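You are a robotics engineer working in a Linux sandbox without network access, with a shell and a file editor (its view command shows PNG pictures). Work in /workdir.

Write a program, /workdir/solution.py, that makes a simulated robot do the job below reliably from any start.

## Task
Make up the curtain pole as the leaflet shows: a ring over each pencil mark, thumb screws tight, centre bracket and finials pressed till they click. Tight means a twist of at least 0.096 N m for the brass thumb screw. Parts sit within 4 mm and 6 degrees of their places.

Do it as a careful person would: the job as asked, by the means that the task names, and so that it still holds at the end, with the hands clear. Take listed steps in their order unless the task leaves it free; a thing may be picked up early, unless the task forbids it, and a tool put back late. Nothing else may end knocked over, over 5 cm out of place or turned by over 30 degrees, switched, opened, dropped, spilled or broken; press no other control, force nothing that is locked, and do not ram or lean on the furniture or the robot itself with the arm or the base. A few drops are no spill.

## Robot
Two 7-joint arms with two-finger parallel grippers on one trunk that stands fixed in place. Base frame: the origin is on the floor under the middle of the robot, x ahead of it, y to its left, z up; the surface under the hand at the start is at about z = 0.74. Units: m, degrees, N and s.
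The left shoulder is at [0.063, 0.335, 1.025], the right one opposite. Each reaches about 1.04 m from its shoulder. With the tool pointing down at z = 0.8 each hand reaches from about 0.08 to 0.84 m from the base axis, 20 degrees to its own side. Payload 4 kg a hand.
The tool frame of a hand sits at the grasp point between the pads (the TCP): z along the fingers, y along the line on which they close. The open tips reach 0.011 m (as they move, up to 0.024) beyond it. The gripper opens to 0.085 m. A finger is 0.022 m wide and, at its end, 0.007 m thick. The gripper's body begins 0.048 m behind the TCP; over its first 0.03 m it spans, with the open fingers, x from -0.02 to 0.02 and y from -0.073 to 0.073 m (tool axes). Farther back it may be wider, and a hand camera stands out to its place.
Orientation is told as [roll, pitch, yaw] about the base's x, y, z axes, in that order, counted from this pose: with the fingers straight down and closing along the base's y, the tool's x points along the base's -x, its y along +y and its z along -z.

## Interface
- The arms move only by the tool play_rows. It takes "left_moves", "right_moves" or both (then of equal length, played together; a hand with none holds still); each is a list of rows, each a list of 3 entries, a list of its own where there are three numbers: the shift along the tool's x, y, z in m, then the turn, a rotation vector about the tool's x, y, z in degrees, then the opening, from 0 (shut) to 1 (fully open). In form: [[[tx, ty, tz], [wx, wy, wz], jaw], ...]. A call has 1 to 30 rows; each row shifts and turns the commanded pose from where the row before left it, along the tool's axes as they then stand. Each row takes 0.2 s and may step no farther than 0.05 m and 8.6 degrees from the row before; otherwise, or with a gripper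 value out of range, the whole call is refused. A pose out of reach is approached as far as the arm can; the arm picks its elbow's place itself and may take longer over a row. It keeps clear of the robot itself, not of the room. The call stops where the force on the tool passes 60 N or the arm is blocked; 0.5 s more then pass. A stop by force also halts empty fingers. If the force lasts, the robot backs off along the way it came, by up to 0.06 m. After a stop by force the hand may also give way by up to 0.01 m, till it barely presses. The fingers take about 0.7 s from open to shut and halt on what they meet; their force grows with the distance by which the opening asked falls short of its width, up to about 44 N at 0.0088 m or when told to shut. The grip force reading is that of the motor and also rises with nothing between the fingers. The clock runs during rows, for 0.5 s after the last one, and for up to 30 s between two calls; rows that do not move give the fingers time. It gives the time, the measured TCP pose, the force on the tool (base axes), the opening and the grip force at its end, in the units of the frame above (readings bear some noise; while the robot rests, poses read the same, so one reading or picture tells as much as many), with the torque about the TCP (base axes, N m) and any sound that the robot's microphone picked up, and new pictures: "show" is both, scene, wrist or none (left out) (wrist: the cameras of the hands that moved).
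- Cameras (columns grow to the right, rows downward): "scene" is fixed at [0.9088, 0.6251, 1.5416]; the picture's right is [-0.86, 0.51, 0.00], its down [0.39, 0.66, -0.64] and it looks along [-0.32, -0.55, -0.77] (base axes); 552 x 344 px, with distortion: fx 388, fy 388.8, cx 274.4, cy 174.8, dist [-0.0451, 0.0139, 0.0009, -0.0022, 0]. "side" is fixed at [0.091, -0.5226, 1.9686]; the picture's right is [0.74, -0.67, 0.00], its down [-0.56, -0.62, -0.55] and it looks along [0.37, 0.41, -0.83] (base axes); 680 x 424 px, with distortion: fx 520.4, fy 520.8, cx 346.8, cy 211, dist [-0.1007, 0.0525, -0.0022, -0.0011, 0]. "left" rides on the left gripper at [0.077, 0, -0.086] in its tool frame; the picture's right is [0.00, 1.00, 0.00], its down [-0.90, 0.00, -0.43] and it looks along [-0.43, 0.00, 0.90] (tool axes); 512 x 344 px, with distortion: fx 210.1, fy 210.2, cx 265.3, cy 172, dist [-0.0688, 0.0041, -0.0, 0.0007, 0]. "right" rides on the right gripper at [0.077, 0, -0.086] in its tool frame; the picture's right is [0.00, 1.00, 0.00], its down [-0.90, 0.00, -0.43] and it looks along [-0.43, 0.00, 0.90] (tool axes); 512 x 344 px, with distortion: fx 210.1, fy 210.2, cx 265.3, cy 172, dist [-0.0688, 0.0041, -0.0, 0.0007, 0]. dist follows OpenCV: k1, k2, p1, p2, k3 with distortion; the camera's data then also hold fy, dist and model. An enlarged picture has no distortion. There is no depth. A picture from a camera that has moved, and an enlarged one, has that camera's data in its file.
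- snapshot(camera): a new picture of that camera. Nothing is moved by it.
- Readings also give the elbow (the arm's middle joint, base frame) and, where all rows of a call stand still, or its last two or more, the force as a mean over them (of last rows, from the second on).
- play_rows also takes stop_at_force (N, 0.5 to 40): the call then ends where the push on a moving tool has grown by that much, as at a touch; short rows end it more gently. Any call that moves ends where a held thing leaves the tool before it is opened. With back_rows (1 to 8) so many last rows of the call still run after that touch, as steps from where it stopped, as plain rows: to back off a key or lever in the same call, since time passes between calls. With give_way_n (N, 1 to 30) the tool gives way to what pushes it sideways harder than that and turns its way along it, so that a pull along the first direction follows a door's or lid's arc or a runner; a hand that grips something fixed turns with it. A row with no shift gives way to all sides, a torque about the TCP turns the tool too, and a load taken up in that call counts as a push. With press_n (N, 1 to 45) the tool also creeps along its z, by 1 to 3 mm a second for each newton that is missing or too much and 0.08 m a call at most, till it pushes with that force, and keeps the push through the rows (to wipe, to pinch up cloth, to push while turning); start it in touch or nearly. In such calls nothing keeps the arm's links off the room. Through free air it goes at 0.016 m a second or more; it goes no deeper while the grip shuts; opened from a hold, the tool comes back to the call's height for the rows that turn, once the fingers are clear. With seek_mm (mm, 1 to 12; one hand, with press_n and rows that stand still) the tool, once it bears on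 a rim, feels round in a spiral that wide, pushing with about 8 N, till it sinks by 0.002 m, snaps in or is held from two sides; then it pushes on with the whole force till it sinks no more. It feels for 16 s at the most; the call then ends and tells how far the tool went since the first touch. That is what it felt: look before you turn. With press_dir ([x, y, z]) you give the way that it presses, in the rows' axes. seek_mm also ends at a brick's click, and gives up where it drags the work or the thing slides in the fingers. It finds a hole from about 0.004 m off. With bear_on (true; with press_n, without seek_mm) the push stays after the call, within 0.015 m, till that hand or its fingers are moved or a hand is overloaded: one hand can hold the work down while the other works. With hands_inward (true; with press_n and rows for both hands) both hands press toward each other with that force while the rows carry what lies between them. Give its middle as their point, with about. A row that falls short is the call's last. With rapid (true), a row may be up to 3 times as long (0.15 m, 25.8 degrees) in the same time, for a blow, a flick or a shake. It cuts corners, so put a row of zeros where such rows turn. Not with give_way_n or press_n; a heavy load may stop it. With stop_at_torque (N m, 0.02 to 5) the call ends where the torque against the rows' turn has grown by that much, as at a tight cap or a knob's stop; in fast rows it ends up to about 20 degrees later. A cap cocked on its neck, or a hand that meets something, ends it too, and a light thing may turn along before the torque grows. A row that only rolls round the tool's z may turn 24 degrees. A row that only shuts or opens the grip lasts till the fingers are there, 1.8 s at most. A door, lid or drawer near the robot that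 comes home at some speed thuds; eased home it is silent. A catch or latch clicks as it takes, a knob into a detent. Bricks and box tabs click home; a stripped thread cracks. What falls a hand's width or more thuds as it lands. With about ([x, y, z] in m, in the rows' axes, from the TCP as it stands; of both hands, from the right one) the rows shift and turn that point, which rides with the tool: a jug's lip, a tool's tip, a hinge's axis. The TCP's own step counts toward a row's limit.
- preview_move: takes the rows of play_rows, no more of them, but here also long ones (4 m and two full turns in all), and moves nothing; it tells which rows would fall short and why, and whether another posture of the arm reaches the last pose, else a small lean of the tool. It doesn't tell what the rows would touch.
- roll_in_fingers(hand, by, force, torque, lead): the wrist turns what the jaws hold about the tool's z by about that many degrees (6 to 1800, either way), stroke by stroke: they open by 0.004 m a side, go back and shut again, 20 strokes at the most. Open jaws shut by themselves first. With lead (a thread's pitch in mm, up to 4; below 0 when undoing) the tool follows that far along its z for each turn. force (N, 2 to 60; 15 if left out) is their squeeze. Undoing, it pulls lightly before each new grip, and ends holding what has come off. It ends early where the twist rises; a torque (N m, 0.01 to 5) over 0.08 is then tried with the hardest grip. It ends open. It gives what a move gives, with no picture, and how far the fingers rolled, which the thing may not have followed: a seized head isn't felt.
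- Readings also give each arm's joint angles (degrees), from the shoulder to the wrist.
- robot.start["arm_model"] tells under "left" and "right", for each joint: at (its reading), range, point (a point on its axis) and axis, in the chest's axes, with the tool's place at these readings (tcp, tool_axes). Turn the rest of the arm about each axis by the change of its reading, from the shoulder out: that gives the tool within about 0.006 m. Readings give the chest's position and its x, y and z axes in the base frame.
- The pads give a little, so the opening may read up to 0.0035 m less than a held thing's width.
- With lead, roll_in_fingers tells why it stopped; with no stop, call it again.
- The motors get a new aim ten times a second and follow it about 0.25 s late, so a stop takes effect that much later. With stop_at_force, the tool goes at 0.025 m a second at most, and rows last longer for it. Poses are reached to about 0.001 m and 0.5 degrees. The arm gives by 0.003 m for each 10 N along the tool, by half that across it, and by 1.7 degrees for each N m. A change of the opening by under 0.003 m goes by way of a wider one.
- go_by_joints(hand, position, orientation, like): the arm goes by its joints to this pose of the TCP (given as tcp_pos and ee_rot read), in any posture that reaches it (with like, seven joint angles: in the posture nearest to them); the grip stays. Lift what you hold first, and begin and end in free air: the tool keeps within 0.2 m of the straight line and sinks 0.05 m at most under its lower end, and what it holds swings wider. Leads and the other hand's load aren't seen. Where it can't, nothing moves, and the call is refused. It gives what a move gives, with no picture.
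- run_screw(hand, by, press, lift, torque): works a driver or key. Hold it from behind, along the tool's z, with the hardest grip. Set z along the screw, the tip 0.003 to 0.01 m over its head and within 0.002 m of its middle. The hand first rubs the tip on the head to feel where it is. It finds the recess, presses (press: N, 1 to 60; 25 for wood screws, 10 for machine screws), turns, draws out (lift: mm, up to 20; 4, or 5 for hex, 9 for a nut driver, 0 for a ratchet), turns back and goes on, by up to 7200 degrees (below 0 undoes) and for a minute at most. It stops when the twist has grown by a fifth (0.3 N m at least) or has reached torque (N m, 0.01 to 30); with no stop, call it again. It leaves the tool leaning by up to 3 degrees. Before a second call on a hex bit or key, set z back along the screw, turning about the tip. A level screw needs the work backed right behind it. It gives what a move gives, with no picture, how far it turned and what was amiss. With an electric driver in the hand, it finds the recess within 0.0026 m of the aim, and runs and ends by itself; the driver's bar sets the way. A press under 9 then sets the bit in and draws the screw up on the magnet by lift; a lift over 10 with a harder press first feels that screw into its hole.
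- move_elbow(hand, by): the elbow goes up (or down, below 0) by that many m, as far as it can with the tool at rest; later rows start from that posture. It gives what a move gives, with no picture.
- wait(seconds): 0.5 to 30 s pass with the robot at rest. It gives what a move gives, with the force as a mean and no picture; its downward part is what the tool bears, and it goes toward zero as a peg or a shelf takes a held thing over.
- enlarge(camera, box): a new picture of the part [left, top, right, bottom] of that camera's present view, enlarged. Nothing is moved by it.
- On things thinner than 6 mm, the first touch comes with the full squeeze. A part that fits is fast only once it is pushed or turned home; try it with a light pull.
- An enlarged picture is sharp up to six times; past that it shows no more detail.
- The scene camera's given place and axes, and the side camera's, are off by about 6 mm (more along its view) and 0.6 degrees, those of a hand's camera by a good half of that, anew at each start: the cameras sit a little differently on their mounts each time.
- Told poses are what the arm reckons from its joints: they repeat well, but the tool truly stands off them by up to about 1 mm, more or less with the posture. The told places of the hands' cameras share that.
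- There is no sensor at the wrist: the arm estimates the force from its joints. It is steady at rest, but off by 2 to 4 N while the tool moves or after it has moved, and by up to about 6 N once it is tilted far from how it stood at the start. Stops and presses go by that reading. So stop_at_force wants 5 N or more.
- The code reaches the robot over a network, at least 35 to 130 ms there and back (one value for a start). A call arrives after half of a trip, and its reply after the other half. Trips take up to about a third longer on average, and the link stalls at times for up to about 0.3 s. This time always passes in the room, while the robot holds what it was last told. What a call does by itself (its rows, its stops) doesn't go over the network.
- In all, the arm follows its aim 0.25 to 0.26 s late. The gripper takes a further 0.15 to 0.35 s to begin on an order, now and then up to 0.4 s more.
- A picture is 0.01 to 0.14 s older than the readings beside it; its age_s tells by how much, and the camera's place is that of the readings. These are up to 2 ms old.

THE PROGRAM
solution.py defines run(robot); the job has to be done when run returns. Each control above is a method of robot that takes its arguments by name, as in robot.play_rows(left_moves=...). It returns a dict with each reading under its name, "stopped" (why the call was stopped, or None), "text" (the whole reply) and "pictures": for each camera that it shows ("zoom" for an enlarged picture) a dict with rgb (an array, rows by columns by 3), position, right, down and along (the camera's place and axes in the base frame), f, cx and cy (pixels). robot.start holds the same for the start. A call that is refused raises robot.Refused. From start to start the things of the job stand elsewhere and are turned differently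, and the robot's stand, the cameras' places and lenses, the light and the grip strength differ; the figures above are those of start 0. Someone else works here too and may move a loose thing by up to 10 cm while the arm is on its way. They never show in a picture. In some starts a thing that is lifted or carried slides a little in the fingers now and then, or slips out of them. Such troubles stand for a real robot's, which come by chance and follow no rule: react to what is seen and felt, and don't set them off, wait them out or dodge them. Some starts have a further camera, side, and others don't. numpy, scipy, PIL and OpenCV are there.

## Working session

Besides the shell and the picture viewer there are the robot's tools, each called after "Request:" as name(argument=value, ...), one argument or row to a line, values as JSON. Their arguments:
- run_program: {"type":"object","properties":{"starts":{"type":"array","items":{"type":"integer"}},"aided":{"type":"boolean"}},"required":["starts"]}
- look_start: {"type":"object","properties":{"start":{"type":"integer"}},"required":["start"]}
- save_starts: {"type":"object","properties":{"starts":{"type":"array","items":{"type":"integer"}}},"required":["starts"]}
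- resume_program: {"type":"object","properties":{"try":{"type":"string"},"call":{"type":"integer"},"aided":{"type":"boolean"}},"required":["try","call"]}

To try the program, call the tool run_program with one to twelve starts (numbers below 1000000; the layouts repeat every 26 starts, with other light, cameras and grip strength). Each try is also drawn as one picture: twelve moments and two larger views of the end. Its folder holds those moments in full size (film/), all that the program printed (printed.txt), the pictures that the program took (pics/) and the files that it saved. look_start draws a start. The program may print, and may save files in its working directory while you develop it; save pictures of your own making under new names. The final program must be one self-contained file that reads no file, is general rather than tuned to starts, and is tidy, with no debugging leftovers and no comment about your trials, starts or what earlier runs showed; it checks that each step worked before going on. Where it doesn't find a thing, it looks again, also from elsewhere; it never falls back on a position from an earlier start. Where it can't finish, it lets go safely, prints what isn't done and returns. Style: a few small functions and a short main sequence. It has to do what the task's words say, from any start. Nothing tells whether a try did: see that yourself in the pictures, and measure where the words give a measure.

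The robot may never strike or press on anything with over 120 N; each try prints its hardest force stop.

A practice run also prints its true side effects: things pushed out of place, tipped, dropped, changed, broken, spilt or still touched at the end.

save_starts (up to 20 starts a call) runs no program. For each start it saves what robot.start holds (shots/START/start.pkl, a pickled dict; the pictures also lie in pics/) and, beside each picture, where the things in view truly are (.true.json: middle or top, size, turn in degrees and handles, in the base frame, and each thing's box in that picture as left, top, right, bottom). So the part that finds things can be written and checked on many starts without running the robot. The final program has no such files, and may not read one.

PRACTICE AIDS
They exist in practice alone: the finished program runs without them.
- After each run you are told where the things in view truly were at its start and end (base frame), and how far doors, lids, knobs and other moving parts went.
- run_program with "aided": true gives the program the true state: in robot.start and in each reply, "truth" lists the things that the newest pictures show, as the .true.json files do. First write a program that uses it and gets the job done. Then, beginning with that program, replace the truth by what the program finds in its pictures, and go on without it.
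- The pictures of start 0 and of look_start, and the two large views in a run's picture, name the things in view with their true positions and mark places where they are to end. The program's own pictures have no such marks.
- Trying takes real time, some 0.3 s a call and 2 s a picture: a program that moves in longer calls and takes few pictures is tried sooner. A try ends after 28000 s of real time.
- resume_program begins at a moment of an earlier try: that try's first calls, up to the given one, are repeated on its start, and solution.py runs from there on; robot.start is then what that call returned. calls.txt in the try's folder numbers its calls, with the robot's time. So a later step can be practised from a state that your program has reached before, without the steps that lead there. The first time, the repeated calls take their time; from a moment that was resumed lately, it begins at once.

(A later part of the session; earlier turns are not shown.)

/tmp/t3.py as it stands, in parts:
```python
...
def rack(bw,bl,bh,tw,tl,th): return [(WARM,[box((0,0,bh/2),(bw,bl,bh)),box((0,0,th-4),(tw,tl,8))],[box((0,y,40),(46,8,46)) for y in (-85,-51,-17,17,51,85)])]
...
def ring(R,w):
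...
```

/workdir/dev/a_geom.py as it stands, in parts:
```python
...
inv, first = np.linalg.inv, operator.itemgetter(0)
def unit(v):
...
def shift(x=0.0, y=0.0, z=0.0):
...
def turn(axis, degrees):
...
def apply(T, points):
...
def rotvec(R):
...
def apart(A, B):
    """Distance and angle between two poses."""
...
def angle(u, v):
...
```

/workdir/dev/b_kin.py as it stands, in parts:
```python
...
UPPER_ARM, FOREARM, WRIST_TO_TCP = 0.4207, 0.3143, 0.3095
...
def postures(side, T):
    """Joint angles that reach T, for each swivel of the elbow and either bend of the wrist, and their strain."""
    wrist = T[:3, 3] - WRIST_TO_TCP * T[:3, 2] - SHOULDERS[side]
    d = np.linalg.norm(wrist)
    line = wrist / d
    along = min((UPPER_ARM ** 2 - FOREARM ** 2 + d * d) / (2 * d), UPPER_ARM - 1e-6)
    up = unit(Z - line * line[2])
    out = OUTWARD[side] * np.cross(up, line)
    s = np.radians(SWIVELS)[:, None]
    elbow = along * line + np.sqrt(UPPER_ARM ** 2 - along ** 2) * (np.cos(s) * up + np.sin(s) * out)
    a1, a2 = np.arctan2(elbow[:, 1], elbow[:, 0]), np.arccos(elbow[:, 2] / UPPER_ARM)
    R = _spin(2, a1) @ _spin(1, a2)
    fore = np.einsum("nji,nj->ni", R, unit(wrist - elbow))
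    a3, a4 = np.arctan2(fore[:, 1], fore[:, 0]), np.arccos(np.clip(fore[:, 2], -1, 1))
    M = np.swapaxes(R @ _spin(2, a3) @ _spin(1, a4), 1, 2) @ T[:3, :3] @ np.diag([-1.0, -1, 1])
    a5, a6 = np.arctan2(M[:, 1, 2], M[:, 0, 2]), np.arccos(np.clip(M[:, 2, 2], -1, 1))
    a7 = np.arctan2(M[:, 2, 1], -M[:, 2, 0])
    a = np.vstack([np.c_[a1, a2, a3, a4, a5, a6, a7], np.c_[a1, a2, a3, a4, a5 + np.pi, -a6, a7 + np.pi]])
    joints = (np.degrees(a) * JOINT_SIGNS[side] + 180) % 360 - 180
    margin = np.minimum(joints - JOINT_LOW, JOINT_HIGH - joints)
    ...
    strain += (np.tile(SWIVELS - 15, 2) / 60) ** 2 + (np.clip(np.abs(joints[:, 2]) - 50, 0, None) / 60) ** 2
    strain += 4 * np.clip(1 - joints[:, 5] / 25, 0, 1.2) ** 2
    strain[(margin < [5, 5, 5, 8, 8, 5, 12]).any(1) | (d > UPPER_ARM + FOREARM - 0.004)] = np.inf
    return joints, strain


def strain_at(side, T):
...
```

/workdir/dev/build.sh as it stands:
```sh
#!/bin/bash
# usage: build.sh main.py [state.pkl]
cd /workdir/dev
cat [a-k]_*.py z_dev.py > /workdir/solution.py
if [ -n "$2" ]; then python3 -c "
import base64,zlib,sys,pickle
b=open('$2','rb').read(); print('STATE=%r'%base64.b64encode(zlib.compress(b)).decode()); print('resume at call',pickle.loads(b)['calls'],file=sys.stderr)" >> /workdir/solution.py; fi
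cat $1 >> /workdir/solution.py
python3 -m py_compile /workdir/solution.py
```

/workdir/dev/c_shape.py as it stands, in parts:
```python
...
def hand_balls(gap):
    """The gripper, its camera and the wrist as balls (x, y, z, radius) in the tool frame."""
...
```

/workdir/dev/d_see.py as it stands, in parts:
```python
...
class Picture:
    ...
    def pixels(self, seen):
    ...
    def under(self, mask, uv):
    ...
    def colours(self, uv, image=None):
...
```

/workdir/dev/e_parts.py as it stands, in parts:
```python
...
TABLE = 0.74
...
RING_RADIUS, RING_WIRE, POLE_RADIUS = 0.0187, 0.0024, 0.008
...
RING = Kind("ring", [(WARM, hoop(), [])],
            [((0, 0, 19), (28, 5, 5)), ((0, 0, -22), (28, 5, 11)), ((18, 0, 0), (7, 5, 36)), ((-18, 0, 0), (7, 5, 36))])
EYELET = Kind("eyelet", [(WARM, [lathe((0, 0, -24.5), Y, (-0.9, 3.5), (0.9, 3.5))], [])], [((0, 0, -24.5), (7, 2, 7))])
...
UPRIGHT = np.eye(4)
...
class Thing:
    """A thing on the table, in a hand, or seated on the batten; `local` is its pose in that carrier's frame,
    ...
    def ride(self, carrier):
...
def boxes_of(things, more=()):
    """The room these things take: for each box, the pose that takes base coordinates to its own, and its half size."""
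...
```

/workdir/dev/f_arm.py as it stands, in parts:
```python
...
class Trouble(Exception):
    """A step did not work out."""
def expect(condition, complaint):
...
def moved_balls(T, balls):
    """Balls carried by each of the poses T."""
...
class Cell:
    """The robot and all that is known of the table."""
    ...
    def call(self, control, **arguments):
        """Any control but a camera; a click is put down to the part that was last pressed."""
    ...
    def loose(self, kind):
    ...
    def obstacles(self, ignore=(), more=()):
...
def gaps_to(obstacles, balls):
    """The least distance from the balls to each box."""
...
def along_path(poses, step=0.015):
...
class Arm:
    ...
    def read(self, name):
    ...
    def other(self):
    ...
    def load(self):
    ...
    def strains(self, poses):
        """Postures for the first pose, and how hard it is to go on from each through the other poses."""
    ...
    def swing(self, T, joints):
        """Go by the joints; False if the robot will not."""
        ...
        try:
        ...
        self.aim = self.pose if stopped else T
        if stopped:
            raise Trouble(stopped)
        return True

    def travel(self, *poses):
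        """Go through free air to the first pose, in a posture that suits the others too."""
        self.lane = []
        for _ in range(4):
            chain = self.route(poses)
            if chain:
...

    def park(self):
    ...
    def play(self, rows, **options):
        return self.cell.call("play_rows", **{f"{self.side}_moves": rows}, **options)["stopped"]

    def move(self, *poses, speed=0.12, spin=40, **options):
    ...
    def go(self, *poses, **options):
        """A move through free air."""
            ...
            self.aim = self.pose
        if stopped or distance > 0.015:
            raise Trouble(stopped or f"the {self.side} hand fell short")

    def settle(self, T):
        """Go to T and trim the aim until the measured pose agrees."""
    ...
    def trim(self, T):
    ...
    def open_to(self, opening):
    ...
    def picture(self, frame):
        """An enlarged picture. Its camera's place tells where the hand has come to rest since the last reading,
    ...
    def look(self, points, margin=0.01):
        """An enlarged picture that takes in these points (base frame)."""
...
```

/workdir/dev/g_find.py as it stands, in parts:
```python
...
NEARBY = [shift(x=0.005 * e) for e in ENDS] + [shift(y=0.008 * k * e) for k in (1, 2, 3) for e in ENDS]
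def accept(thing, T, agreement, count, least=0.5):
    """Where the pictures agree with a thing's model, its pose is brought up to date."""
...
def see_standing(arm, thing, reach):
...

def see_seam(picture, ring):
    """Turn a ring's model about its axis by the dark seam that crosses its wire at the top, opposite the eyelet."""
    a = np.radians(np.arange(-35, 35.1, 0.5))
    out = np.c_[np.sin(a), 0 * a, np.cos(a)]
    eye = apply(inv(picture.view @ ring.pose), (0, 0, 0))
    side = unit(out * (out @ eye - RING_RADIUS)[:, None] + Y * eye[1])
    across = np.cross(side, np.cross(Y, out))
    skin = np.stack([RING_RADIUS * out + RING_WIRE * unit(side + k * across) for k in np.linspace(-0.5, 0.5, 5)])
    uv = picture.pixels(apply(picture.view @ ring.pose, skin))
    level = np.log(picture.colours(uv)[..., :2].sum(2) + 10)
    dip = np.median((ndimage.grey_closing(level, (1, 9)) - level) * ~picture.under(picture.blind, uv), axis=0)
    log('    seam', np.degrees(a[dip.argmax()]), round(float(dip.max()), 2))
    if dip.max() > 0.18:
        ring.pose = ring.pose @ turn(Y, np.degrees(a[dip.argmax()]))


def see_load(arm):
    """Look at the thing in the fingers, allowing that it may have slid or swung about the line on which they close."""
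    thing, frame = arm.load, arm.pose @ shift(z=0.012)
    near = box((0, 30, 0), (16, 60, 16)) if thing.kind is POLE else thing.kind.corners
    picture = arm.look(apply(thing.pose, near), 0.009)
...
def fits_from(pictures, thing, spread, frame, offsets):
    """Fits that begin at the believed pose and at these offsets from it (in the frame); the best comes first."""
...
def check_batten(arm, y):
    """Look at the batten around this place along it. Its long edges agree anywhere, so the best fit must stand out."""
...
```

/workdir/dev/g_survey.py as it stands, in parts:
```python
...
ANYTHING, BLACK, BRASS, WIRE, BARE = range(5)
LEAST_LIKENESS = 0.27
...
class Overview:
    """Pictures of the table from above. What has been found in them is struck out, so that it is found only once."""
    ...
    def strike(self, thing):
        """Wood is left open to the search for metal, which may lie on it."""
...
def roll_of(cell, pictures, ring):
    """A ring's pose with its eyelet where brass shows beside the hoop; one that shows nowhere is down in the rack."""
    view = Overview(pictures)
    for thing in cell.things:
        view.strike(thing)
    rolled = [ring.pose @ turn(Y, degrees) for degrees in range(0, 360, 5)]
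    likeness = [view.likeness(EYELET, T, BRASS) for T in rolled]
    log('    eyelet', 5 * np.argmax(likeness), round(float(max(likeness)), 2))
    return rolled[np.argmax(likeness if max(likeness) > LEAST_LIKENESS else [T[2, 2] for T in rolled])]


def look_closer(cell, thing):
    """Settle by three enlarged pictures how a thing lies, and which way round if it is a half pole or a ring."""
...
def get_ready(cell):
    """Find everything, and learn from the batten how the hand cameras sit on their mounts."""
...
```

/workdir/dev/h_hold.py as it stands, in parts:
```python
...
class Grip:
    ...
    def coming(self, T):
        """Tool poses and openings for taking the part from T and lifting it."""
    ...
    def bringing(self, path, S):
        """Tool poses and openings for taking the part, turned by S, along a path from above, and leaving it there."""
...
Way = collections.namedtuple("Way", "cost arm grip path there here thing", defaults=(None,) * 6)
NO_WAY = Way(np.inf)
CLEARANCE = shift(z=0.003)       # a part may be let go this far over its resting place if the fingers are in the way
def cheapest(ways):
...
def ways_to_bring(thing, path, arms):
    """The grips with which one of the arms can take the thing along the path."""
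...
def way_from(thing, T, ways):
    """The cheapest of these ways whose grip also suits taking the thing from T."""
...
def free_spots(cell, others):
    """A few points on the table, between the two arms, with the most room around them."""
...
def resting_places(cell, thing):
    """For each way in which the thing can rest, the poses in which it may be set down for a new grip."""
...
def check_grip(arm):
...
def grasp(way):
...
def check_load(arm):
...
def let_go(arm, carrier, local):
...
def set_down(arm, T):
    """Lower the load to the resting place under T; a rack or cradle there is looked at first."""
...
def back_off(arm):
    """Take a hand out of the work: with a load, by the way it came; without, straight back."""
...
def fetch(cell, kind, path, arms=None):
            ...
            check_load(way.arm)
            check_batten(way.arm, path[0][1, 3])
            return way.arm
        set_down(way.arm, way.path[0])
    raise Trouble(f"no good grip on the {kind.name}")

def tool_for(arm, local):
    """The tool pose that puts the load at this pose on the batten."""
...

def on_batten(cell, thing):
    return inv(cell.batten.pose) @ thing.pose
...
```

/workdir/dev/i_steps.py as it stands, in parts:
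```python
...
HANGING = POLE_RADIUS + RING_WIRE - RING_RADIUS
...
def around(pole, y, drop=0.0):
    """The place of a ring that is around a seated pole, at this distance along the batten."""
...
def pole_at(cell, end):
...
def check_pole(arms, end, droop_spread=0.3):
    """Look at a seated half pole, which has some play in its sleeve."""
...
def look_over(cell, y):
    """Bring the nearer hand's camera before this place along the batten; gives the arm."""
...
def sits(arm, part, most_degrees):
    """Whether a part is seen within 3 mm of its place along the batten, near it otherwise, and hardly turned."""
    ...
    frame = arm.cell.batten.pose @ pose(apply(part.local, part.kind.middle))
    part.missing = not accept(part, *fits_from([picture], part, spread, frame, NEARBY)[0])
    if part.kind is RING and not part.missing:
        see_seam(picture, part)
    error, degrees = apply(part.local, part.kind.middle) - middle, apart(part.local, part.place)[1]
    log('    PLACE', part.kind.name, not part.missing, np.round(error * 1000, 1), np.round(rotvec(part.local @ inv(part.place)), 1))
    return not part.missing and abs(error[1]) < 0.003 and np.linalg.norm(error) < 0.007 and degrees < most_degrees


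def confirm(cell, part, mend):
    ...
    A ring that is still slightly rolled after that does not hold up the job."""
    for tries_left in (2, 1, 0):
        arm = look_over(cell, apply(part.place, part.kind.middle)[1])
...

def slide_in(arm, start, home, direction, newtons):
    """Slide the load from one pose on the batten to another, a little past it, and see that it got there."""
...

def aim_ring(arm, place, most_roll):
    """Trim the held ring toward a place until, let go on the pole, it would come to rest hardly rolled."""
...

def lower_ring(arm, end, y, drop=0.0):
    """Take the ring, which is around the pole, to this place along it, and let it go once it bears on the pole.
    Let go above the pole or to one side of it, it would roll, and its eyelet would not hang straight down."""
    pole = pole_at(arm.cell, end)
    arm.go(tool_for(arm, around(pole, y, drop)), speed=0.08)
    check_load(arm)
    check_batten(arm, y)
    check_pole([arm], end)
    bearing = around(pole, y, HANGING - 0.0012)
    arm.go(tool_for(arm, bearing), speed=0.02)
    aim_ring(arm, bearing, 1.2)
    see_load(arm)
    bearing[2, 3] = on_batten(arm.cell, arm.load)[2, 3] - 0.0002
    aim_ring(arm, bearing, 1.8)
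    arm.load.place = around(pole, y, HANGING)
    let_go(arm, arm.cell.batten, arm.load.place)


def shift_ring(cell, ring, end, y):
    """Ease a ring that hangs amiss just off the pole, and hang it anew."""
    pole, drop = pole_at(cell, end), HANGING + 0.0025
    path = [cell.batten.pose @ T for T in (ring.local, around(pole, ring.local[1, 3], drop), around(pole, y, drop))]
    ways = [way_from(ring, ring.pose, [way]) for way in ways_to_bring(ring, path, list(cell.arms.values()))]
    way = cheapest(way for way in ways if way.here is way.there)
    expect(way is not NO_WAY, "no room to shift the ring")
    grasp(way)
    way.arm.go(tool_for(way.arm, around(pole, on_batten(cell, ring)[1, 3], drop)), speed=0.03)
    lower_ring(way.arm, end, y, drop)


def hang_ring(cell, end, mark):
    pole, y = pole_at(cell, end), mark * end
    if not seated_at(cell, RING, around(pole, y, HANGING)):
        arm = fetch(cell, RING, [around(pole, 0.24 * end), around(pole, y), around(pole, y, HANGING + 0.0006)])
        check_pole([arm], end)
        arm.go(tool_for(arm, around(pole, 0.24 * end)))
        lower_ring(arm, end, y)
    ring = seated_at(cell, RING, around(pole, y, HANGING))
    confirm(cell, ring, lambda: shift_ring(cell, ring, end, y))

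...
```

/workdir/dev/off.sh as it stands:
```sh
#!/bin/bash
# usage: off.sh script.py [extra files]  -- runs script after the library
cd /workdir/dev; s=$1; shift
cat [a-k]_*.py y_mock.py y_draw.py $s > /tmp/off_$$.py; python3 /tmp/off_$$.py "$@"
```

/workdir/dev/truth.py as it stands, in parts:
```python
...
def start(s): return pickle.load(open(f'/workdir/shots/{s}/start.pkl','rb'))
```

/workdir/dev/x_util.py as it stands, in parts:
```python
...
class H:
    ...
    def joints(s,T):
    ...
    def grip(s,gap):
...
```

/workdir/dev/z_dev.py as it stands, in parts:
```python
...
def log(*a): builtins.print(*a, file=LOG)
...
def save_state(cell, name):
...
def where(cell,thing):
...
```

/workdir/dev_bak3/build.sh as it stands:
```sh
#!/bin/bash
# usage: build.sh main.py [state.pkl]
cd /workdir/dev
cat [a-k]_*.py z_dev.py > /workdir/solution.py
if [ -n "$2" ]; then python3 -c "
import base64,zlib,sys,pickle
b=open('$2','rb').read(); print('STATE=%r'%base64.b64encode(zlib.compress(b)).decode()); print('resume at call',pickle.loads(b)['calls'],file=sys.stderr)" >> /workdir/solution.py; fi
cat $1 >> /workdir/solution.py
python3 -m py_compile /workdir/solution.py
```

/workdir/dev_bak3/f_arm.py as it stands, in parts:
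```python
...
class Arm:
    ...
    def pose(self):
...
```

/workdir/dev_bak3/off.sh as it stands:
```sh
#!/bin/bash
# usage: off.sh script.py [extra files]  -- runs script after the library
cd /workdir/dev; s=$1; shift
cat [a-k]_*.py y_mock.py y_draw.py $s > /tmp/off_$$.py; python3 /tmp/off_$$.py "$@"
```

View /workdir/pics/m2.png

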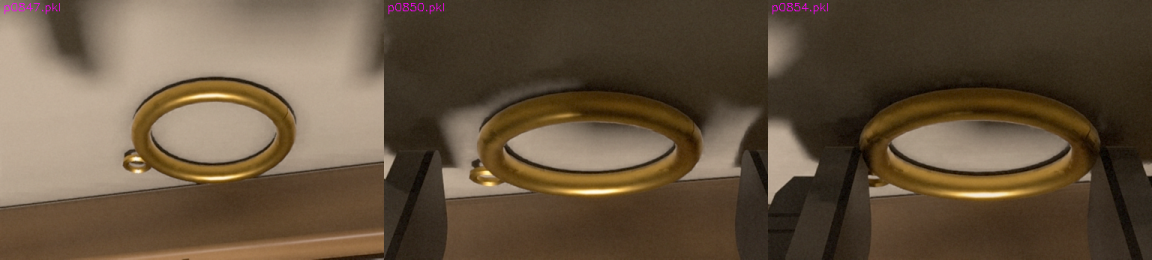

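```bash
cd /workdir/dev; grep -h "out of reach" ../runs/03[1-7]*/log.txt | grep -v "0.7[78].* -0.2[12]\|0.82.* -0.196" | sed -E "s/'(left|right) hand out of reach, approached as far as the arm can'//; s/\(1 is at the shoulder\)//; s/F \[[^]]*\]//" | cut -c1-250 | head -40
```

```text
  #31 80.8 pl l3  [0.6617 -0.1516 0.9967] [2.3 55.2 -147.4]   g 0.0852 0.0   {: 'row 3 (row 3: the arm is stretched; short by 0.011 m and 4.0 degrees)'}
  #32 82.1 pl l3  [0.6477 -0.1522 1.0044] [2.5 54.5 -145.7]   g 0.0852 0.0   {: 'row 2 (row 2: joint 4 at its end ; short by 0.009 m and 2.0 degrees)'}
  #33 83.6 pl l3  [0.6335 -0.1528 1.0125] [2.7 54.2 -144.5]   g 0.0852 0.0   {: 'row 2 (row 2: joint 4 at its end ; short by 0.013 m and 3.0 degrees)'}
  #33 82.2 pl l3  [0.652 -0.0303 1.0013] [1.1 50.9 -124.6]   g 0.0853 0.0   {: 'row 3 (row 3: joint 4 at its end ; short by 0.01 m and 1.0 degrees)'}
  #29 75.4 pl l9  [0.6736 -0.1294 0.9896] [2.7 57.9 -143.8]   g 0.0851 0.0   {: 'row 9 (row 9: the arm is stretched; short by 0.004 m and 2.0 degrees)'}
  #30 76.6 pl l3  [0.6576 -0.1311 0.9998] [3.1 57.4 -142.0]   g 0.0851 0.0   {: 'row 2 (row 2: the arm is stretched; short by 0.013 m and 5.0 degrees)'}
  #31 78.0 pl l3  [0.6433 -0.1319 1.008] [3.0 57.1 -140.5]   g 0.0851 0.1   {: 'row 2 (row 2: joint 4 at its end ; short by 0.015 m and 4.0 degrees)'}
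  #32 79.6 pl l4  [0.6292 -0.1313 1.015] [3.4 56.2 -138.6]   g 0.0851 0.0   {: 'row 2 (row 2: joint 4 at its end ; short by 0.01 m and 2.0 degrees)'}
  #635 1003.5 pl l19  [0.7275 -0.2203 0.9483] [70.5 -5.3 -91.2]   g 0.0304 0.0   {: 'row 5 (row 5: the arm would meet the other arm; short by 0.02 m and 0.0 degrees)'}
  #32 86.5 pl l3  [0.7389 -0.0493 1.0029] [2.1 53.4 -140.0]   g 0.0851 0.1   {: 'row 2 (row 2: joint 4 at its end ; short by 0.006 m and 1.0 degrees)'}
  #33 87.9 pl l3  [0.7264 -0.0504 1.009] [1.6 53.0 -139.2]   g 0.0851 0.2   {: 'row 2 (row 2: joint 4 at its end ; short by 0.008 m and 1.0 degrees)'}
  #32 85.7 pl l3  [0.7411 -0.034 0.9981] [1.4 51.9 -138.8]   g 0.0851 0.1   {: 'row 3 (row 3: joint 4 at its end ; short by 0.003 m and 1.0 degrees)'}
  #33 87.2 pl l3  [0.7307 -0.0351 1.0043] [1.2 51.8 -137.9]   g 0.0851 0.0   {: 'row 2 (row 2: joint 4 at its end ; short by 0.003 m and 1.0 degrees)'}
  #33 92.2 pl l3  [0.7727 -0.0748 0.996] [2.5 54.9 -148.2]   g 0.0852 0.0   {: 'row 3 (row 3: joint 4 at its end ; short by 0.009 m and 3.0 degrees)'}
  #34 93.7 pl l3  [0.7576 -0.0764 1.0036] [2.4 54.5 -146.8]   g 0.0852 0.0   {: 'row 2 (row 2: joint 4 at its end ; short by 0.009 m and 2.0 degrees)'}
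  #35 95.2 pl l3  [0.7449 -0.0774 1.0099] [2.7 53.8 -145.2]   g 0.0852 0.1   {: 'row 2 (row 2: joint 4 at its end ; short by 0.011 m and 2.0 degrees)'}
  #33 87.9 pl l3  [0.7289 -0.0355 1.0053] [1.2 51.7 -137.9]   g 0.0853 0.1   {: 'row 2 (row 2: joint 4 at its end ; short by 0.006 m and 1.0 degrees)'}
  #40 107.6 pl l3  [0.6516 -0.026 1.0015] [0.8 51.2 -124.2]   g 0.0851 0.0   {: 'row 3 (row 3: joint 4 at its end ; short by 0.009 m and 1.0 degrees)'}
  #41 113.2 pl l2  [0.7334 -0.0334 1.0033] [1.0 51.2 -138.2]   g 0.0851 0.0   {: 'row 2 (row 2: joint 4 at its end ; short by 0.012 m and 2.0 degrees)'}
  #40 108.2 pl l2  [0.6511 -0.0265 1.0019] [0.9 51.4 -124.2]   g 0.0851 0.1   {: 'row 2 (row 2: joint 4 at its end ; short by 0.01 m and 1.0 degrees)'}
  #41 112.9 pl l2  [0.7328 -0.0342 1.003] [1.1 51.2 -138.3]   g 0.0851 0.1   {: 'row 2 (row 2: joint 4 at its end ; short by 0.013 m and 2.0 degrees)'}
  #40 107.1 pl l3  [0.651 -0.0269 1.0018] [0.7 51.3 -124.4]   g 0.0851 0.1   {: 'row 3 (row 3: joint 4 at its end ; short by 0.01 m and 1.0 degrees)'}
  #39 109.1 pl l3  [0.6646 -0.1463 0.9959] [2.4 54.6 -146.4]   g 0.0853 0.1   {: 'row 3 (row 3: joint 4 at its end ; short by 0.01 m and 3.0 degrees)'}
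  #40 110.5 pl l3  [0.649 -0.148 1.004] [2.3 54.4 -145.2]   g 0.0853 0.1   {: 'row 2 (row 2: joint 4 at its end ; short by 0.01 m and 3.0 degrees)'}
  #41 111.9 pl l3  [0.6344 -0.1485 1.012] [2.5 53.8 -143.8]   g 0.0853 0.1   {: 'row 2 (row 2: joint 4 at its end ; short by 0.012 m and 2.0 degrees)'}
  #40 109.9 pl l3  [0.7355 -0.0916 0.9985] [3.3 56.5 -144.5]   g 0.0853 0.0   {: 'row 2 (row 2: joint 4 at its end ; short by 0.008 m and 3.0 degrees)'}
  #41 111.2 pl l3  [0.7205 -0.0931 1.0063] [3.0 56.0 -143.3]   g 0.0853 0.1   {: 'row 2 (row 2: joint 4 at its end ; short by 0.013 m and 4.0 degrees)'}
  #42 112.6 pl l3  [0.7058 -0.0936 1.0152] [2.7 55.5 -142.2]   g 0.0853 0.0   {: 'row 2 (row 2: joint 4 at its end ; short by 0.016 m and 3.0 degrees)'}
  #602 959.5 pl l1  [0.823 0.0823 0.8369] [-0.3 14.4 169.5]   g 0.0048 39.7   {: 'row 1 (row 1: joint 4 at its end ; short by 0.003 m and 1.0 degrees)'}
  #648 1010.6 pl l1  [0.8217 0.0829 0.8385] [-0.6 14.2 169.3]   g 0.0048 39.6   {: 'row 1 (row 1: joint 4 at its end ; short by 0.004 m and 1.0 degrees)'}
  #40 111.9 pl l3  [0.748 -0.0341 0.9983] [1.1 52.2 -140.1]   g 0.0853 0.1   {: 'row 3 (row 3: joint 4 at its end ; short by 0.005 m and 1.0 degrees)'}
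  #41 113.3 pl l3  [0.7374 -0.0347 1.0048] [1.4 52.1 -138.6]   g 0.0853 0.0   {: 'row 2 (row 2: joint 4 at its end ; short by 0.003 m and 1.0 degrees)'}
```

```bash
cd /workdir/dev; cp -r /workdir/dev /workdir/dev_bak4; python3 - <<'E'
def sub(f,a,b):
    s=open(f).read(); assert s.count(a)==1,(f,a,s.count(a)); open(f,'w').write(s.replace(a,b))
sub('b_kin.py','''    strain += 4 * np.clip(1 - joints[:, 5] / 25, 0, 1.2) ** 2
    strain[(margin < [5, 5, 5, 8, 8, 5, 12]).any(1) | (d > UPPER_ARM + FOREARM - 0.004)] = np.inf
''','''    to_spare = UPPER_ARM + FOREARM - d
    strain += 4 * np.clip(1 - joints[:, 5] / 25, 0, 1.2) ** 2 + 6 * max(1 - to_spare / 0.04, 0) ** 2
    strain[(margin < [5, 5, 5, 8, 8, 5, 12]).any(1) | (to_spare < 0.004)] = np.inf
''')
sub('f_arm.py','''        self.lane = []
        for _ in range(4):''','''        self.lane = []
        expect(np.isfinite(self.strains(poses)[1].min()), f"the {self.side} hand cannot reach there")
        for _ in range(4):''')
sub('f_arm.py','''        return self.cell.call("play_rows", **{f"{self.side}_moves": rows}, **options)["stopped"]
''','''        """Gives the reason if the rows were cut short; the robot then aims at where the hand is."""
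        reply = self.cell.call("play_rows", **{f"{self.side}_moves": rows}, **options)
        stopped = reply["stopped"] or next((remark for remark in reply if "out of reach" in remark), None)
        if stopped:
            self.aim = self.pose
        return stopped
''')
sub('f_arm.py','''            if stopped:
                self.aim = self.pose
                return stopped
        return None
''','''            if stopped:
                return stopped
        return None
''')
sub('f_arm.py','''        if stopped or distance > 0.015:
            raise Trouble(stopped or f"the {self.side} hand fell short")
''','''        expect(not stopped and distance < 0.015, stopped or f"the {self.side} hand fell short")
''')
sub('g_find.py',open('g_find.py').read().split('def see_seam')[1].split('def see_load')[0],'''(picture, ring):
    """Turn a ring's model about its axis by the dark seam that crosses its wire opposite the eyelet.
    Gives whether the seam was seen; far from where it is expected, it has to show plainly."""
    eye = apply(inv(picture.view @ ring.pose), (0, 0, 0))
    a = np.arctan2(eye[0], eye[2]) + np.radians(np.arange(-62, 62.1, 0.5))
    out = np.c_[np.sin(a), 0 * a, np.cos(a)]
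    side = unit(out * (out @ eye - RING_RADIUS)[:, None] + Y * eye[1])
    across = np.cross(side, np.cross(Y, out))
    skin = np.stack([RING_RADIUS * out + RING_WIRE * unit(side + k * across) for k in np.linspace(-0.5, 0.5, 5)])
    uv = picture.pixels(apply(picture.view @ ring.pose, skin))
    level = np.log(picture.colours(uv)[..., :2].sum(2) + 10)
    dips = (ndimage.grey_closing(np.pad(level, ((0, 0), (9, 9)), "edge"), (1, 11))[:, 9:-9] - level)
    dip = np.median(dips * ~picture.under(picture.blind, uv), axis=0) * np.where(out[:, 2] > 0.9, 1, 0.4)
    log('    seam', round(np.degrees(a[dip.argmax()]), 1), round(float(dip.max()), 2))
    if dip.max() > 0.12:
        ring.pose = ring.pose @ turn(Y, np.degrees(a[dip.argmax()]))
    return dip.max() > 0.12


''')
sub('g_survey.py','''    """A ring's pose with its eyelet where brass shows beside the hoop; one that shows nowhere is down in the rack."""
    view = Overview(pictures)
    for thing in cell.things:
        view.strike(thing)
    rolled = [ring.pose @ turn(Y, degrees) for degrees in range(0, 360, 5)]
    likeness = [view.likeness(EYELET, T, BRASS) for T in rolled]
    log('    eyelet', 5 * np.argmax(likeness), round(float(max(likeness)), 2))
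    return rolled[np.argmax(likeness if max(likeness) > LEAST_LIKENESS else [T[2, 2] for T in rolled])]
''','''    """A lying ring's pose with its eyelet where brass shows beside the hoop; a standing ring has it down."""
    rolled = [ring.pose @ turn(Y, degrees) for degrees in range(0, 360, 5)]
    if abs(ring.pose[2, 1]) < 0.35:
        return max(rolled, key=lambda T: T[2, 2])
    view = Overview(pictures)
    for thing in cell.things:
        view.strike(thing)
    log('    eyelet', np.round([view.likeness(EYELET, T, BRASS) for T in rolled[::2]], 1))
    return max(rolled, key=lambda T: view.likeness(EYELET, T, BRASS))
''')
sub('i_steps.py','''    part.missing = not accept(part, *fits_from([picture], part, spread, frame, NEARBY)[0])
    if part.kind is RING and not part.missing:
        see_seam(picture, part)
''','''    part.missing = not accept(part, *fits_from([picture], part, spread, frame, NEARBY)[0])
    if part.missing or part.kind is RING and not see_seam(picture, part):
        return False
''')
sub('i_steps.py','''    return not part.missing and abs(error[1]) < 0.003 and np.linalg.norm(error) < 0.007 and degrees < most_degrees
''','''    return abs(error[1]) < 0.003 and np.linalg.norm(error) < 0.007 and degrees < most_degrees
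''')
sub('i_steps.py','for tries_left in (2, 1, 0):','for tries_left in (3, 2, 1, 0):')
s=open('i_steps.py').read()
a=s.index('def aim_ring'); b=s.index('def hang_ring')
s=s[:a]+'''def lower_ring(arm, end, y, drop=0.0):
    """Take the ring, which is around the pole, to this place along it, and let it go once it bears on the pole.
    Let go above the pole or to one side of it, it would roll, and its eyelet would not hang straight down."""
    pole = pole_at(arm.cell, end)
    arm.go(tool_for(arm, around(pole, y, drop)), speed=0.08)
    check_load(arm)
    check_batten(arm, y)
    check_pole([arm], end)
    bearing = around(pole, y, HANGING - 0.001)
    check_reach(arm, [around(pole, y, drop), bearing])
    arm.go(tool_for(arm, bearing), speed=0.02)
    for _ in range(4):
        error = inv(bearing) @ on_batten(arm.cell, arm.load)
        roll = rotvec(error)[1] + np.degrees(error[0, 3] / (RING_RADIUS - RING_WIRE))
        log('    READY', np.round(error[:3, 3] * 1000, 2), np.round(rotvec(error), 1), round(roll, 1))
        if abs(roll) < 1.2 and abs(error[1, 3]) < 0.0012 and abs(error[2, 3]) < 0.0006:
            break
        arm.trim(tool_for(arm, bearing))
    arm.load.place = around(pole, y, HANGING)
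    let_go(arm, arm.cell.batten, on_batten(arm.cell, arm.load))


def shift_ring(cell, ring, end, y):
    """Ease a ring that hangs amiss just off the pole, and hang it anew; whatever happens, it is left on the pole."""
    pole, drop = pole_at(cell, end), HANGING + 0.0025
    path = [cell.batten.pose @ T for T in (ring.local, around(pole, ring.local[1, 3], drop), around(pole, y, drop))]
    ways = [way_from(ring, ring.pose, [way]) for way in ways_to_bring(ring, path, list(cell.arms.values()))]
    way = cheapest(way for way in ways if way.here is way.there)
    expect(way is not NO_WAY, "no room to shift the ring")
    grasp(way)
    try:
        way.arm.go(tool_for(way.arm, around(pole, on_batten(cell, ring)[1, 3], drop)), speed=0.03)
        lower_ring(way.arm, end, y, drop)
    finally:
        if way.arm.load:
            let_go(way.arm, cell.batten, on_batten(cell, ring))


'''+s[b:]
s=s.replace("let_go(arm, arm.cell.batten, on_batten(arm.cell, arm.load))\n\n\ndef shift_ring","let_go(arm, arm.cell.batten, arm.load.place)\n\n\ndef shift_ring")
open('i_steps.py','w').write(s)
sub('h_hold.py','''            check_batten(way.arm, path[0][1, 3])
            return way.arm
''','''            check_batten(way.arm, path[0][1, 3])
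            check_reach(way.arm, path)
            return way.arm
''')
sub('h_hold.py','''def on_batten(cell, thing):''','''def check_reach(arm, path):
    """The load may sit in the fingers otherwise than was planned: the hand must still be able to bring it along its path."""
    tools = [tool_for(arm, T) for T in path]
    gaps = gaps_to(arm.cell.obstacles(), moved_balls(along_path(tools), hand_balls(arm.grip.width)))
    log('    REACH', round(arm.strains(tools)[1].min(), 1), round(gaps.min() * 1000, 1))
    expect(np.isfinite(arm.strains(tools)[1].min()) and gaps.min() > -0.002, f"the {arm.load.kind.name} is held awry")


def on_batten(cell, thing):''')
E
cat y_seq.txt | head -50; sed -n 1,80p ../runs/032_start201/log.txt | grep -c .
```

```text
# offline run of the whole sequence with perfect perception
log=lambda *a:None; tr=where=scene=save_state=lambda *a,**k:None
def refit(*a,**k): return True
Arm.look=lambda *a,**k:None
def check_grip(arm): pass
def see_load(arm): return True
def check_batten(*a,**k): return True
def check_pole(*a,**k): return True
def sits(arm,part,d): return True
def stroke(arm,tools): pass
_bt=bring_tips
def bring_tips(arm,points,d,b):
    r=_bt(arm,points,d,b); L=inv(arm.cell.batten.pose)@r[0]; OUT.append(f'<{L[1,3]*100:.0f} {angle(L[:3,2],-Z):.0f}>'); return r
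_ph=[0]
def see_knob(arm,screw): return 0
def _press(self,*a,**k): self.cell.pressed.fast=True
Arm.push=_press
_open=Arm.open_to
def _o(self,o):
    _open(self,o)
    if o==0 and self.grip: self.cell.robot.r[self.side+'_finger_gap']=self.grip.width; self.cell.reply.update(self.cell.robot.r)
Arm.open_to=_o
_gap=Arm.gap
Arm.gap=property(lambda s: s.grip.width if s.load else float(s.read('finger_gap')))
OUT=[]
_plan=plan
def plan(cell,kind,path,arms):
    t0=time.time(); w=_plan(cell,kind,path,arms); OUT.append(f"{kind.name.split()[0][:2]}{w.arm.side[0].upper()}{(kind.grips+kind.spare).index(w.grip)}:{w.cost:.0f}"+('' if w.path is path else f'>{np.round(w.path[0][:2,3],2)}')+(f'({time.time()-t0:.0f}s)' if time.time()-t0>4 else '')); return w
_sd=set_down
def set_down(arm,T): OUT.append(f'[down {arm.load.kind.name[:3]} {arm.side[0]}{(arm.load.kind.grips+arm.load.kind.spare).index(arm.grip)}]'); _sd(arm,T)
_route=Arm.route
def _r(self,p):
    l=_route(self,p)
    if l is None: OUT.append('noroute:'+'/'.join(f.name for f in __import__('traceback').extract_stack()[-5:-2]))
    return l
Arm.route=_r
def one(n):
    del OUT[:]; t0=time.time(); c=mock_cell(n); c.table=cv2.convexHull(np.vstack([apply(t.pose,t.kind.corners)[:,:2] for t in c.things]).astype(np.float32))
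    steps=[(make_room,),(fit_centre_bracket,)]+[(f,e) for f in (fit_pole,fit_screw) for e in (1,-1)]+[(hang_ring,e,m) for e in (1,-1) for m in MARKS]+[(f,e) for f in (fit_end_bracket,fit_finial) for e in (1,-1)]
    try:
        for a in c.arms.values(): a.park()
        for f,*a in steps: f(c,*a)
    except Trouble as e: OUT.append(f'FAIL {f.__name__}{a} {e}')
    return f"{n} {time.time()-t0:.0f}s "+' '.join(OUT)
if __name__=='__main__':
    import multiprocessing as mp
    with mp.Pool() as p:
        for r in p.imap(one,[int(a) for a in sys.argv[1:]] or range(26)): print(r,flush=True)
80
```

```bash
cd /workdir/dev; python3 - <<'E'
def sub(f,a,b):
    s=open(f).read(); assert s.count(a)==1,(f,a,s.count(a)); open(f,'w').write(s.replace(a,b))
s=open('i_steps.py').read()
a=s.index('def sits'); b=s.index('def slide_in')
s=s[:a]+'''def sits(arm, part, lenient=False):
    """Whether a part is seen within 3 mm of its place along the batten, near it otherwise, and hardly turned."""
    middle = apply(part.place, part.kind.middle)
    check_batten(arm, middle[1])
    picture = arm.look(apply(part.pose, part.kind.corners), 0.012)
    spread = (1.5, 3, 1, 3, 0, 5) if part.kind is RING else (1.5, 3, 1, 1, 1, 1)
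    frame = arm.cell.batten.pose @ pose(apply(part.local, part.kind.middle))
    part.missing = not accept(part, *fits_from([picture], part, spread, frame, NEARBY)[0])
    expect(not part.missing, f"the {part.kind.name} is not to be seen in its place")
    sure = part.kind is not RING or see_seam(picture, part)
    error, degrees = apply(part.local, part.kind.middle) - middle, apart(part.local, part.place)[1]
    log('    PLACE', part.kind.name, sure, np.round(error * 1000, 1), np.round(rotvec(part.local @ inv(part.place)), 1))
    return abs(error[1]) < 0.003 and np.linalg.norm(error) < 0.007 and (degrees < 15 if lenient else degrees < 5 and sure)


def confirm(cell, part, mend):
    """Look at a part that has been left on the batten, and mend its seat if need be.
    A ring that is still slightly rolled after that does not hold up the job."""
    for tries_left in (3, 2, 1, 0):
        if sits(look_over(cell, apply(part.place, part.kind.middle)[1]), part, part.kind is RING and not tries_left):
            part.local = part.place
            return
        expect(tries_left, f"the {part.kind.name} is not in its place")
        mend()


'''+s[b:]
open('i_steps.py','w').write(s)
E
cat > m_flat.py <<'E'
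def alltruth(cell):
    tt=[]
    for cam in ('scene','side'):
        if cam in cell.robot.start['pictures']:
            for t in cell.call('snapshot',camera=cam).get('truth') or []:
                if not any(o['name']==t['name'] and o['centre']==t['centre'] for o in tt): tt.append(t)
    return tt
def inhand(arm,way):
    ok=see_load(arm); L=way.grip.pose@arm.load.local   # ring as seen in the frame of the ring as planned
    S=inv(way.there); c=L[:3,3]*1000; return f'{int(ok)} c{np.round(c,1)} tilt {min(angle(L[:3,1],Y),angle(-L[:3,1],Y)):.1f} g{arm.gap} f{arm.read("grip_force")}'
@guarded
def run(robot):
    cell=Cell(robot); get_ready(cell); save_state(cell,'1'); arms=list(cell.arms.values())
    rng=np.random.default_rng(int(abs(cell.batten.pose[1,3])*1e6))
    for n in range(8):
        variant='ABCD'[(n+int(rng.integers(1)))%4]
        try:
            ways=[Way(0.4*rank,arm,grip,None,UPRIGHT) for arm in arms for rank,grip in enumerate(RING.grips)]
            things=[t for t in cell.loose(RING) if t.pose[2,3]>0.77]; way=way_from(t:=things[rng.integers(len(things))],t.pose,ways)
            arm=way.arm; grasp(way); arm.go(shift(z=0.06)@arm.aim,speed=0.08); check_grip(arm)
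            spots=free_spots(cell,boxes_of([o for o in cell.things if o is not t])); x,y=[s for s in spots if s[0]>0.6][rng.integers(2)]
            arm=way.arm; T=shift(x,y,0.80)@turn(Z,rng.uniform(-30,30))@turn(X,25*rng.choice([-1,1]))
            T=min([T@inv(t.local),T@turn(Z,180)@inv(t.local)],key=lambda A:strain_at(arm.side,A))
            arm.travel(shift(z=0.06)@T); arm.go(T); arm.open_to(0.02); cell.things.remove(t); cell.call('wait',seconds=4); arm.park()
            flat=[x for x in alltruth(cell) if 'ring' in x['name'] and x['centre'][2]<0.76]
            log('DROP',(x,y),[(x['centre'],x['yaw'],x['tilt']) for x in flat])
            c=min(flat,key=lambda f:np.hypot(f['centre'][0]-x,f['centre'][1]-y))['centre']
            ring=Thing(RING,shift(c[0],c[1],TABLE+0.0024)@turn(X,90)); ring.rivals=[ring.pose]; cell.things.append(ring); look_closer(cell,ring); look_closer(cell,ring)
            slots=resting_places(cell,ring)[0]
            way=way_from(ring,ring.pose,[w for T in slots for w in ways_to_bring(ring,[CLEARANCE@T],arms)])
            if way is NO_WAY: log('EXP no way'); continue
            arm=way.arm; arm.other.park(); hold=way.here@way.grip.pose; grip=way.grip
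            arm.travel(*grip.coming(ring.pose@way.here)[0])
            arm.open_to(max(grip.wide, 0.05)); see_standing(arm, ring, 0.012); arm.open_to(grip.wide)
            arm.go(ring.pose @ hold @ shift(z=-0.05), ring.pose @ hold); see_standing(arm, ring, 0.004)
            T=ring.pose@hold
            if variant in 'CD': T=shift(z=-0.001)@T
            arm.settle(T); err=(arm.pose[:3,3]-T[:3,3])*1000
            arm.open_to(0 if variant in 'AC' else grip.width-0.004); arm.grip=grip; g0=arm.gap
            see_standing(arm, ring, 0.002); ring.pose=ring.pose@way.here@inv(way.there); ring.ride(arm)
            note=f'EXP {variant} {arm.side[0]}{(RING.grips+RING.spare).index(grip)} err{np.round(err,1)} g{g0}'
            try:
                arm.go(shift(z=0.03)@arm.aim,speed=0.08); note+=' | '+inhand(arm,way)
                cell.call('wait',seconds=15); note+=' | '+inhand(arm,way)
                arm.go(shift(z=0.03)@arm.aim,speed=0.08); check_grip(arm)
                arm.travel(*grip.bringing(way.path,way.there)[0]); note+=' | '+inhand(arm,way)
                set_down(arm,way.path[0]); arm.park()
                note+=' -> '+str([(x['centre'],x['tilt']) for x in alltruth(cell) if 'ring' in x['name'] and np.linalg.norm(ring.pose[:3,3]-x['centre'])<0.02])
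            finally: log(note)
        except Exception as e:
            log('EXP ERR',repr(e)[:100],[f'{f.name}:{f.lineno}' for f in traceback.extract_tb(e.__traceback__)])
            for a in cell.arms.values():
                if a.load: cell.things.remove(a.load)
                a.open_to(0.05); back_off(a)
E
./build.sh m_flat.py; OMP_NUM_THREADS=1 ./off.sh y_seq.txt | cut -c1-260
```

```text
0 19s [down end l9] ceR1:1 haL1:1 <-24 20> haR2:1 <24 20> thR0:0 thR0:0 riL4:3 riL4:3 riL4:3 riL3:8 riL3:8 riL3:9 enL1:9 enR7:11 fiL2:1 <-24 20> fiR0:0 <23 50>
1 11s ceR0:0 haL1:1 <-24 20> haR1:1 <24 20> thR0:0 thR0:0 riR3:3 riR3:3 riL4:3 riR4:3 riR4:2 riR3:3 enL7:8 enR2:10 fiL0:0 <-24 20> fiR1:1 <23 50>
2 11s ceR0:0 haL1:1 <-24 20> haR1:1 <24 20> thR0:0 thR0:0 riL3:3 riL4:3 riL4:3 riR3:3 riR3:4 riR0:6 enL1:3 enR0:6 fiL1:0 <-24 20> fiR2:1 <23 50>
3 10s ceR0:0 haL1:1 <-24 20> haR1:1 <24 35> thR0:0 thR0:0 riR2:5 riR2:5 riR2:5 riR4:2 riR4:2 riR3:3 enL0:6 enR0:5 fiL1:1 <-24 20> fiR2:1 <23 50>
4 15s ceR0:1 haL1:1 <-24 20> haR1:1 <24 20> thL0:0 thL2:1 riL4:3 riL4:2 riL4:3 riR1:9 riL4:25>[0.6  0.25] [down rin l4] riR3:3 riL4:25>[0.6  0.25] [down rin l4] riR3:3 enL0:5 enR2:10 fiL1:0 <-24 20> fiR1:0 <23 50>
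5 37s ceR0:0 haL1:1 <-24 20> haR1:1 <24 20> thL0:0 thL3:21>[0.62 0.08](18s) [down thu l3] thR0:0 riL4:3 riL4:2 riL4:3 riR3:3 riR3:3 riR0:6 noroute:hang_ring/fetch/carry enL1:3 enR2:10 fiL0:0 <-24 20> fiR2:1 <23 50>
6 14s ceR0:0 haL1:1 <-24 0> haR1:1 <24 20> thR0:0 thL0:0 riL4:2 riL4:2 riL4:2 riR4:2 riR4:2 riR4:3 enR3:25>[ 0.6  -0.34] [down end r3] enL1:3 enR2:9 fiL3:2 <-24 20> fiR0:0 <23 50>
7 11s ceR0:2 haL1:1 <-24 20> haR1:1 <24 20> thL0:0 thR0:0 riL4:3 riL4:3 riL4:3 riR3:3 riR3:4 riR0:5 enL0:6 enL3:26>[0.66 0.1 ] [down end l3] enR0:4 fiL1:1 <-24 20> fiR0:0 <23 50>
8 32s ceR0:0 haL1:1 <-24 20> haR1:1 <24 20> thL0:1 thL5:33>[0.71 0.13](20s) [down thu l5] thR4:7 riL4:2 riL4:3 riL4:3 riR3:3 riR3:3 riR2:5 enL0:5 enR0:6 fiL2:1 <-24 20> fiR1:1 <23 50>
9 10s noroute:worker/one/park ceR0:0 haL1:1 <-24 20> haR1:1 <24 20> thR0:0 thL0:0 riL3:3 riL3:3 riL4:3 riR3:3 riR2:5 riR0:5 enL0:5 enR1:5 fiL2:1 <-24 20> fiR0:0 <23 50>
10 11s ceR0:0 haL1:1 <-24 35> haR2:1 <24 20> thR0:0 thR0:1 riR2:5 riL3:3 riL3:3 riR3:3 riR3:3 riR3:3 enR8:25>[0.72 0.06] [down end r8] enL1:2 enR1:6 fiL1:0 <-24 35> fiR2:1 <23 50>
11 12s ceR0:1 haL1:1 <-24 20> haR1:1 <24 20> thR0:0 thR0:0 riL4:2 riL4:3 riL4:2 riR4:3 riR3:3 riR3:3 enL0:6 enR0:6 fiL0:0 <-24 20> fiR2:1 <23 50>
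12 13s ceR0:0 haL1:1 <-24 20> haR1:1 <24 20> thR0:0 thR0:0 riR4:2 riR4:3 riR4:2 riR3:3 riR3:3 riR0:6 enR3:24>[ 0.56 -0.24] [down end r3] enL1:3 enR3:25>[ 0.64 -0.32] [down end r3] enR1:4 fiL0:0 <-24 35> fiR2:1 <23 50>
13 11s ceR0:7 haL0:1 <-24 20> haR2:1 <24 35> thR0:0 thR1:4 riR1:5 riR1:5 riL3:3 riR3:3 riR0:7 riL4:24>[0.66 0.18] [down rin l4] riR3:3 enR4:25>[ 0.78 -0.02] [down end r4] enL0:3 enR0:5 fiL1:1 <-24 35> fiR2:1 <23 50>
14 10s ceR0:0 haL1:1 <-24 20> haR1:1 <24 20> thR0:0 thR0:0 riL3:3 riL4:3 riL4:2 riR4:2 riR4:3 riR4:2 enL0:6 enR2:11 fiL1:0 <-24 20> fiR1:1 <23 50>
15 12s ceR0:0 haL1:1 <-24 20> haR1:1 <24 35> thL0:0 thL0:1 riL3:3 riL3:3 riL3:4 riR3:3 riR3:5 riR0:5 enR0:27>[0.74 0.1 ] [down end r0] enL0:4 enR0:7 fiL2:1 <-24 20> fiR0:0 <23 50>
16 9s ceR0:0 haL1:1 <-24 20> haR1:1 <24 20> thR0:0 thR0:0 riL3:3 riL3:3 riL4:3 riR4:2 riR4:3 riR3:3 enL0:5 enR0:5 fiL0:0 <-24 20> fiR1:1 <23 50>
17 13s ceR0:0 haL1:1 <-24 20> haR1:1 <24 20> thL0:0 thL2:1 riL4:2 riL4:3 riL4:3 riR3:3 riR0:6 riR0:7 enL1:4 enR0:5 fiL1:0 <-24 35> fiR2:1 <23 50>
18 13s ceR0:1 haL1:1 <-24 0> haR1:1 <24 35> thR0:0 thR0:0 riL3:3 riL3:3 riL3:3 riR3:3 riR3:4 riR0:6 enL0:7 enL0:24>[0.72 0.1 ] [down end l0] enR1:4 fiL2:1 <-24 20> fiR0:0 <23 50>
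19 11s ceR0:0 haL1:1 <-24 20> haR1:1 <24 20> thL0:0 thL0:0 riL4:3 riL4:3 riL4:3 riR2:6 riR0:9 riL4:24>[0.6 0.2] [down rin l4] riR4:2 enL1:4 enR6:10 fiL1:0 <-24 20> fiR1:1 <23 50>
20 13s ceR4:7 haL1:1 <-24 20> haR1:1 <24 20> thL0:0 thR0:0 riL4:3 riL4:2 riL4:3 riR4:2 riR4:3 riR4:2 enR3:27>[ 0.68 -0.1 ] [down end r3] enL0:6 enR1:4 fiL2:1 <-24 20> fiR0:0 <24 50>
21 10s ceR0:0 haL1:1 <-24 20> haR1:1 <24 20> thR0:0 thL0:0 riL4:2 riL4:2 riL4:3 riR3:5 riR0:6 riR1:7 enL1:4 enR0:8 fiL2:1 <-24 20> fiR1:1 <23 50>
22 11s ceR0:0 haL1:1 <-24 20> haR3:2 <24 20> thR0:0 thR0:1 riL3:3 riL3:4 riL3:4 riR3:3 riR2:5 riR0:7 enL2:8 enR4:26>[ 0.72 -0.08] [down end r4] enR0:5 fiL0:0 <-24 35> fiR3:1 <23 50>
23 10s ceR0:0 haL1:1 <-24 20> haR0:1 <24 20> thR0:0 thL0:0 riL3:3 riL3:4 riL4:3 riR0:6 riL4:25>[0.61 0.19] [down rin l4] riR4:3 riL4:24>[0.61 0.19] [down rin l4] riR4:3 enL2:10 enR0:7 fiL2:1 <-24 20> fiR2:1 <23 50>
24 12s ceR1:2 haL1:1 <-24 35> haR1:1 <24 20> thL0:0 thL0:0 riL3:3 riL3:4 riL4:2 riR0:6 riR1:13 riL4:24>[0.61 0.19] [down rin l4] riR3:3 enL0:5 enR0:5 fiL2:1 <-24 35> fiR2:1 <23 50>
25 14s ceL0:0 haL1:1 <-24 20> haR2:1 <24 20> thR0:0 thL0:0 riL4:3 riL4:3 riL4:3 riR3:3 riR2:5 riR0:7 noroute:hang_ring/fetch/carry enL1:5 enR0:7 fiL2:1 <-24 20> fiR0:1 <23 50>
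```

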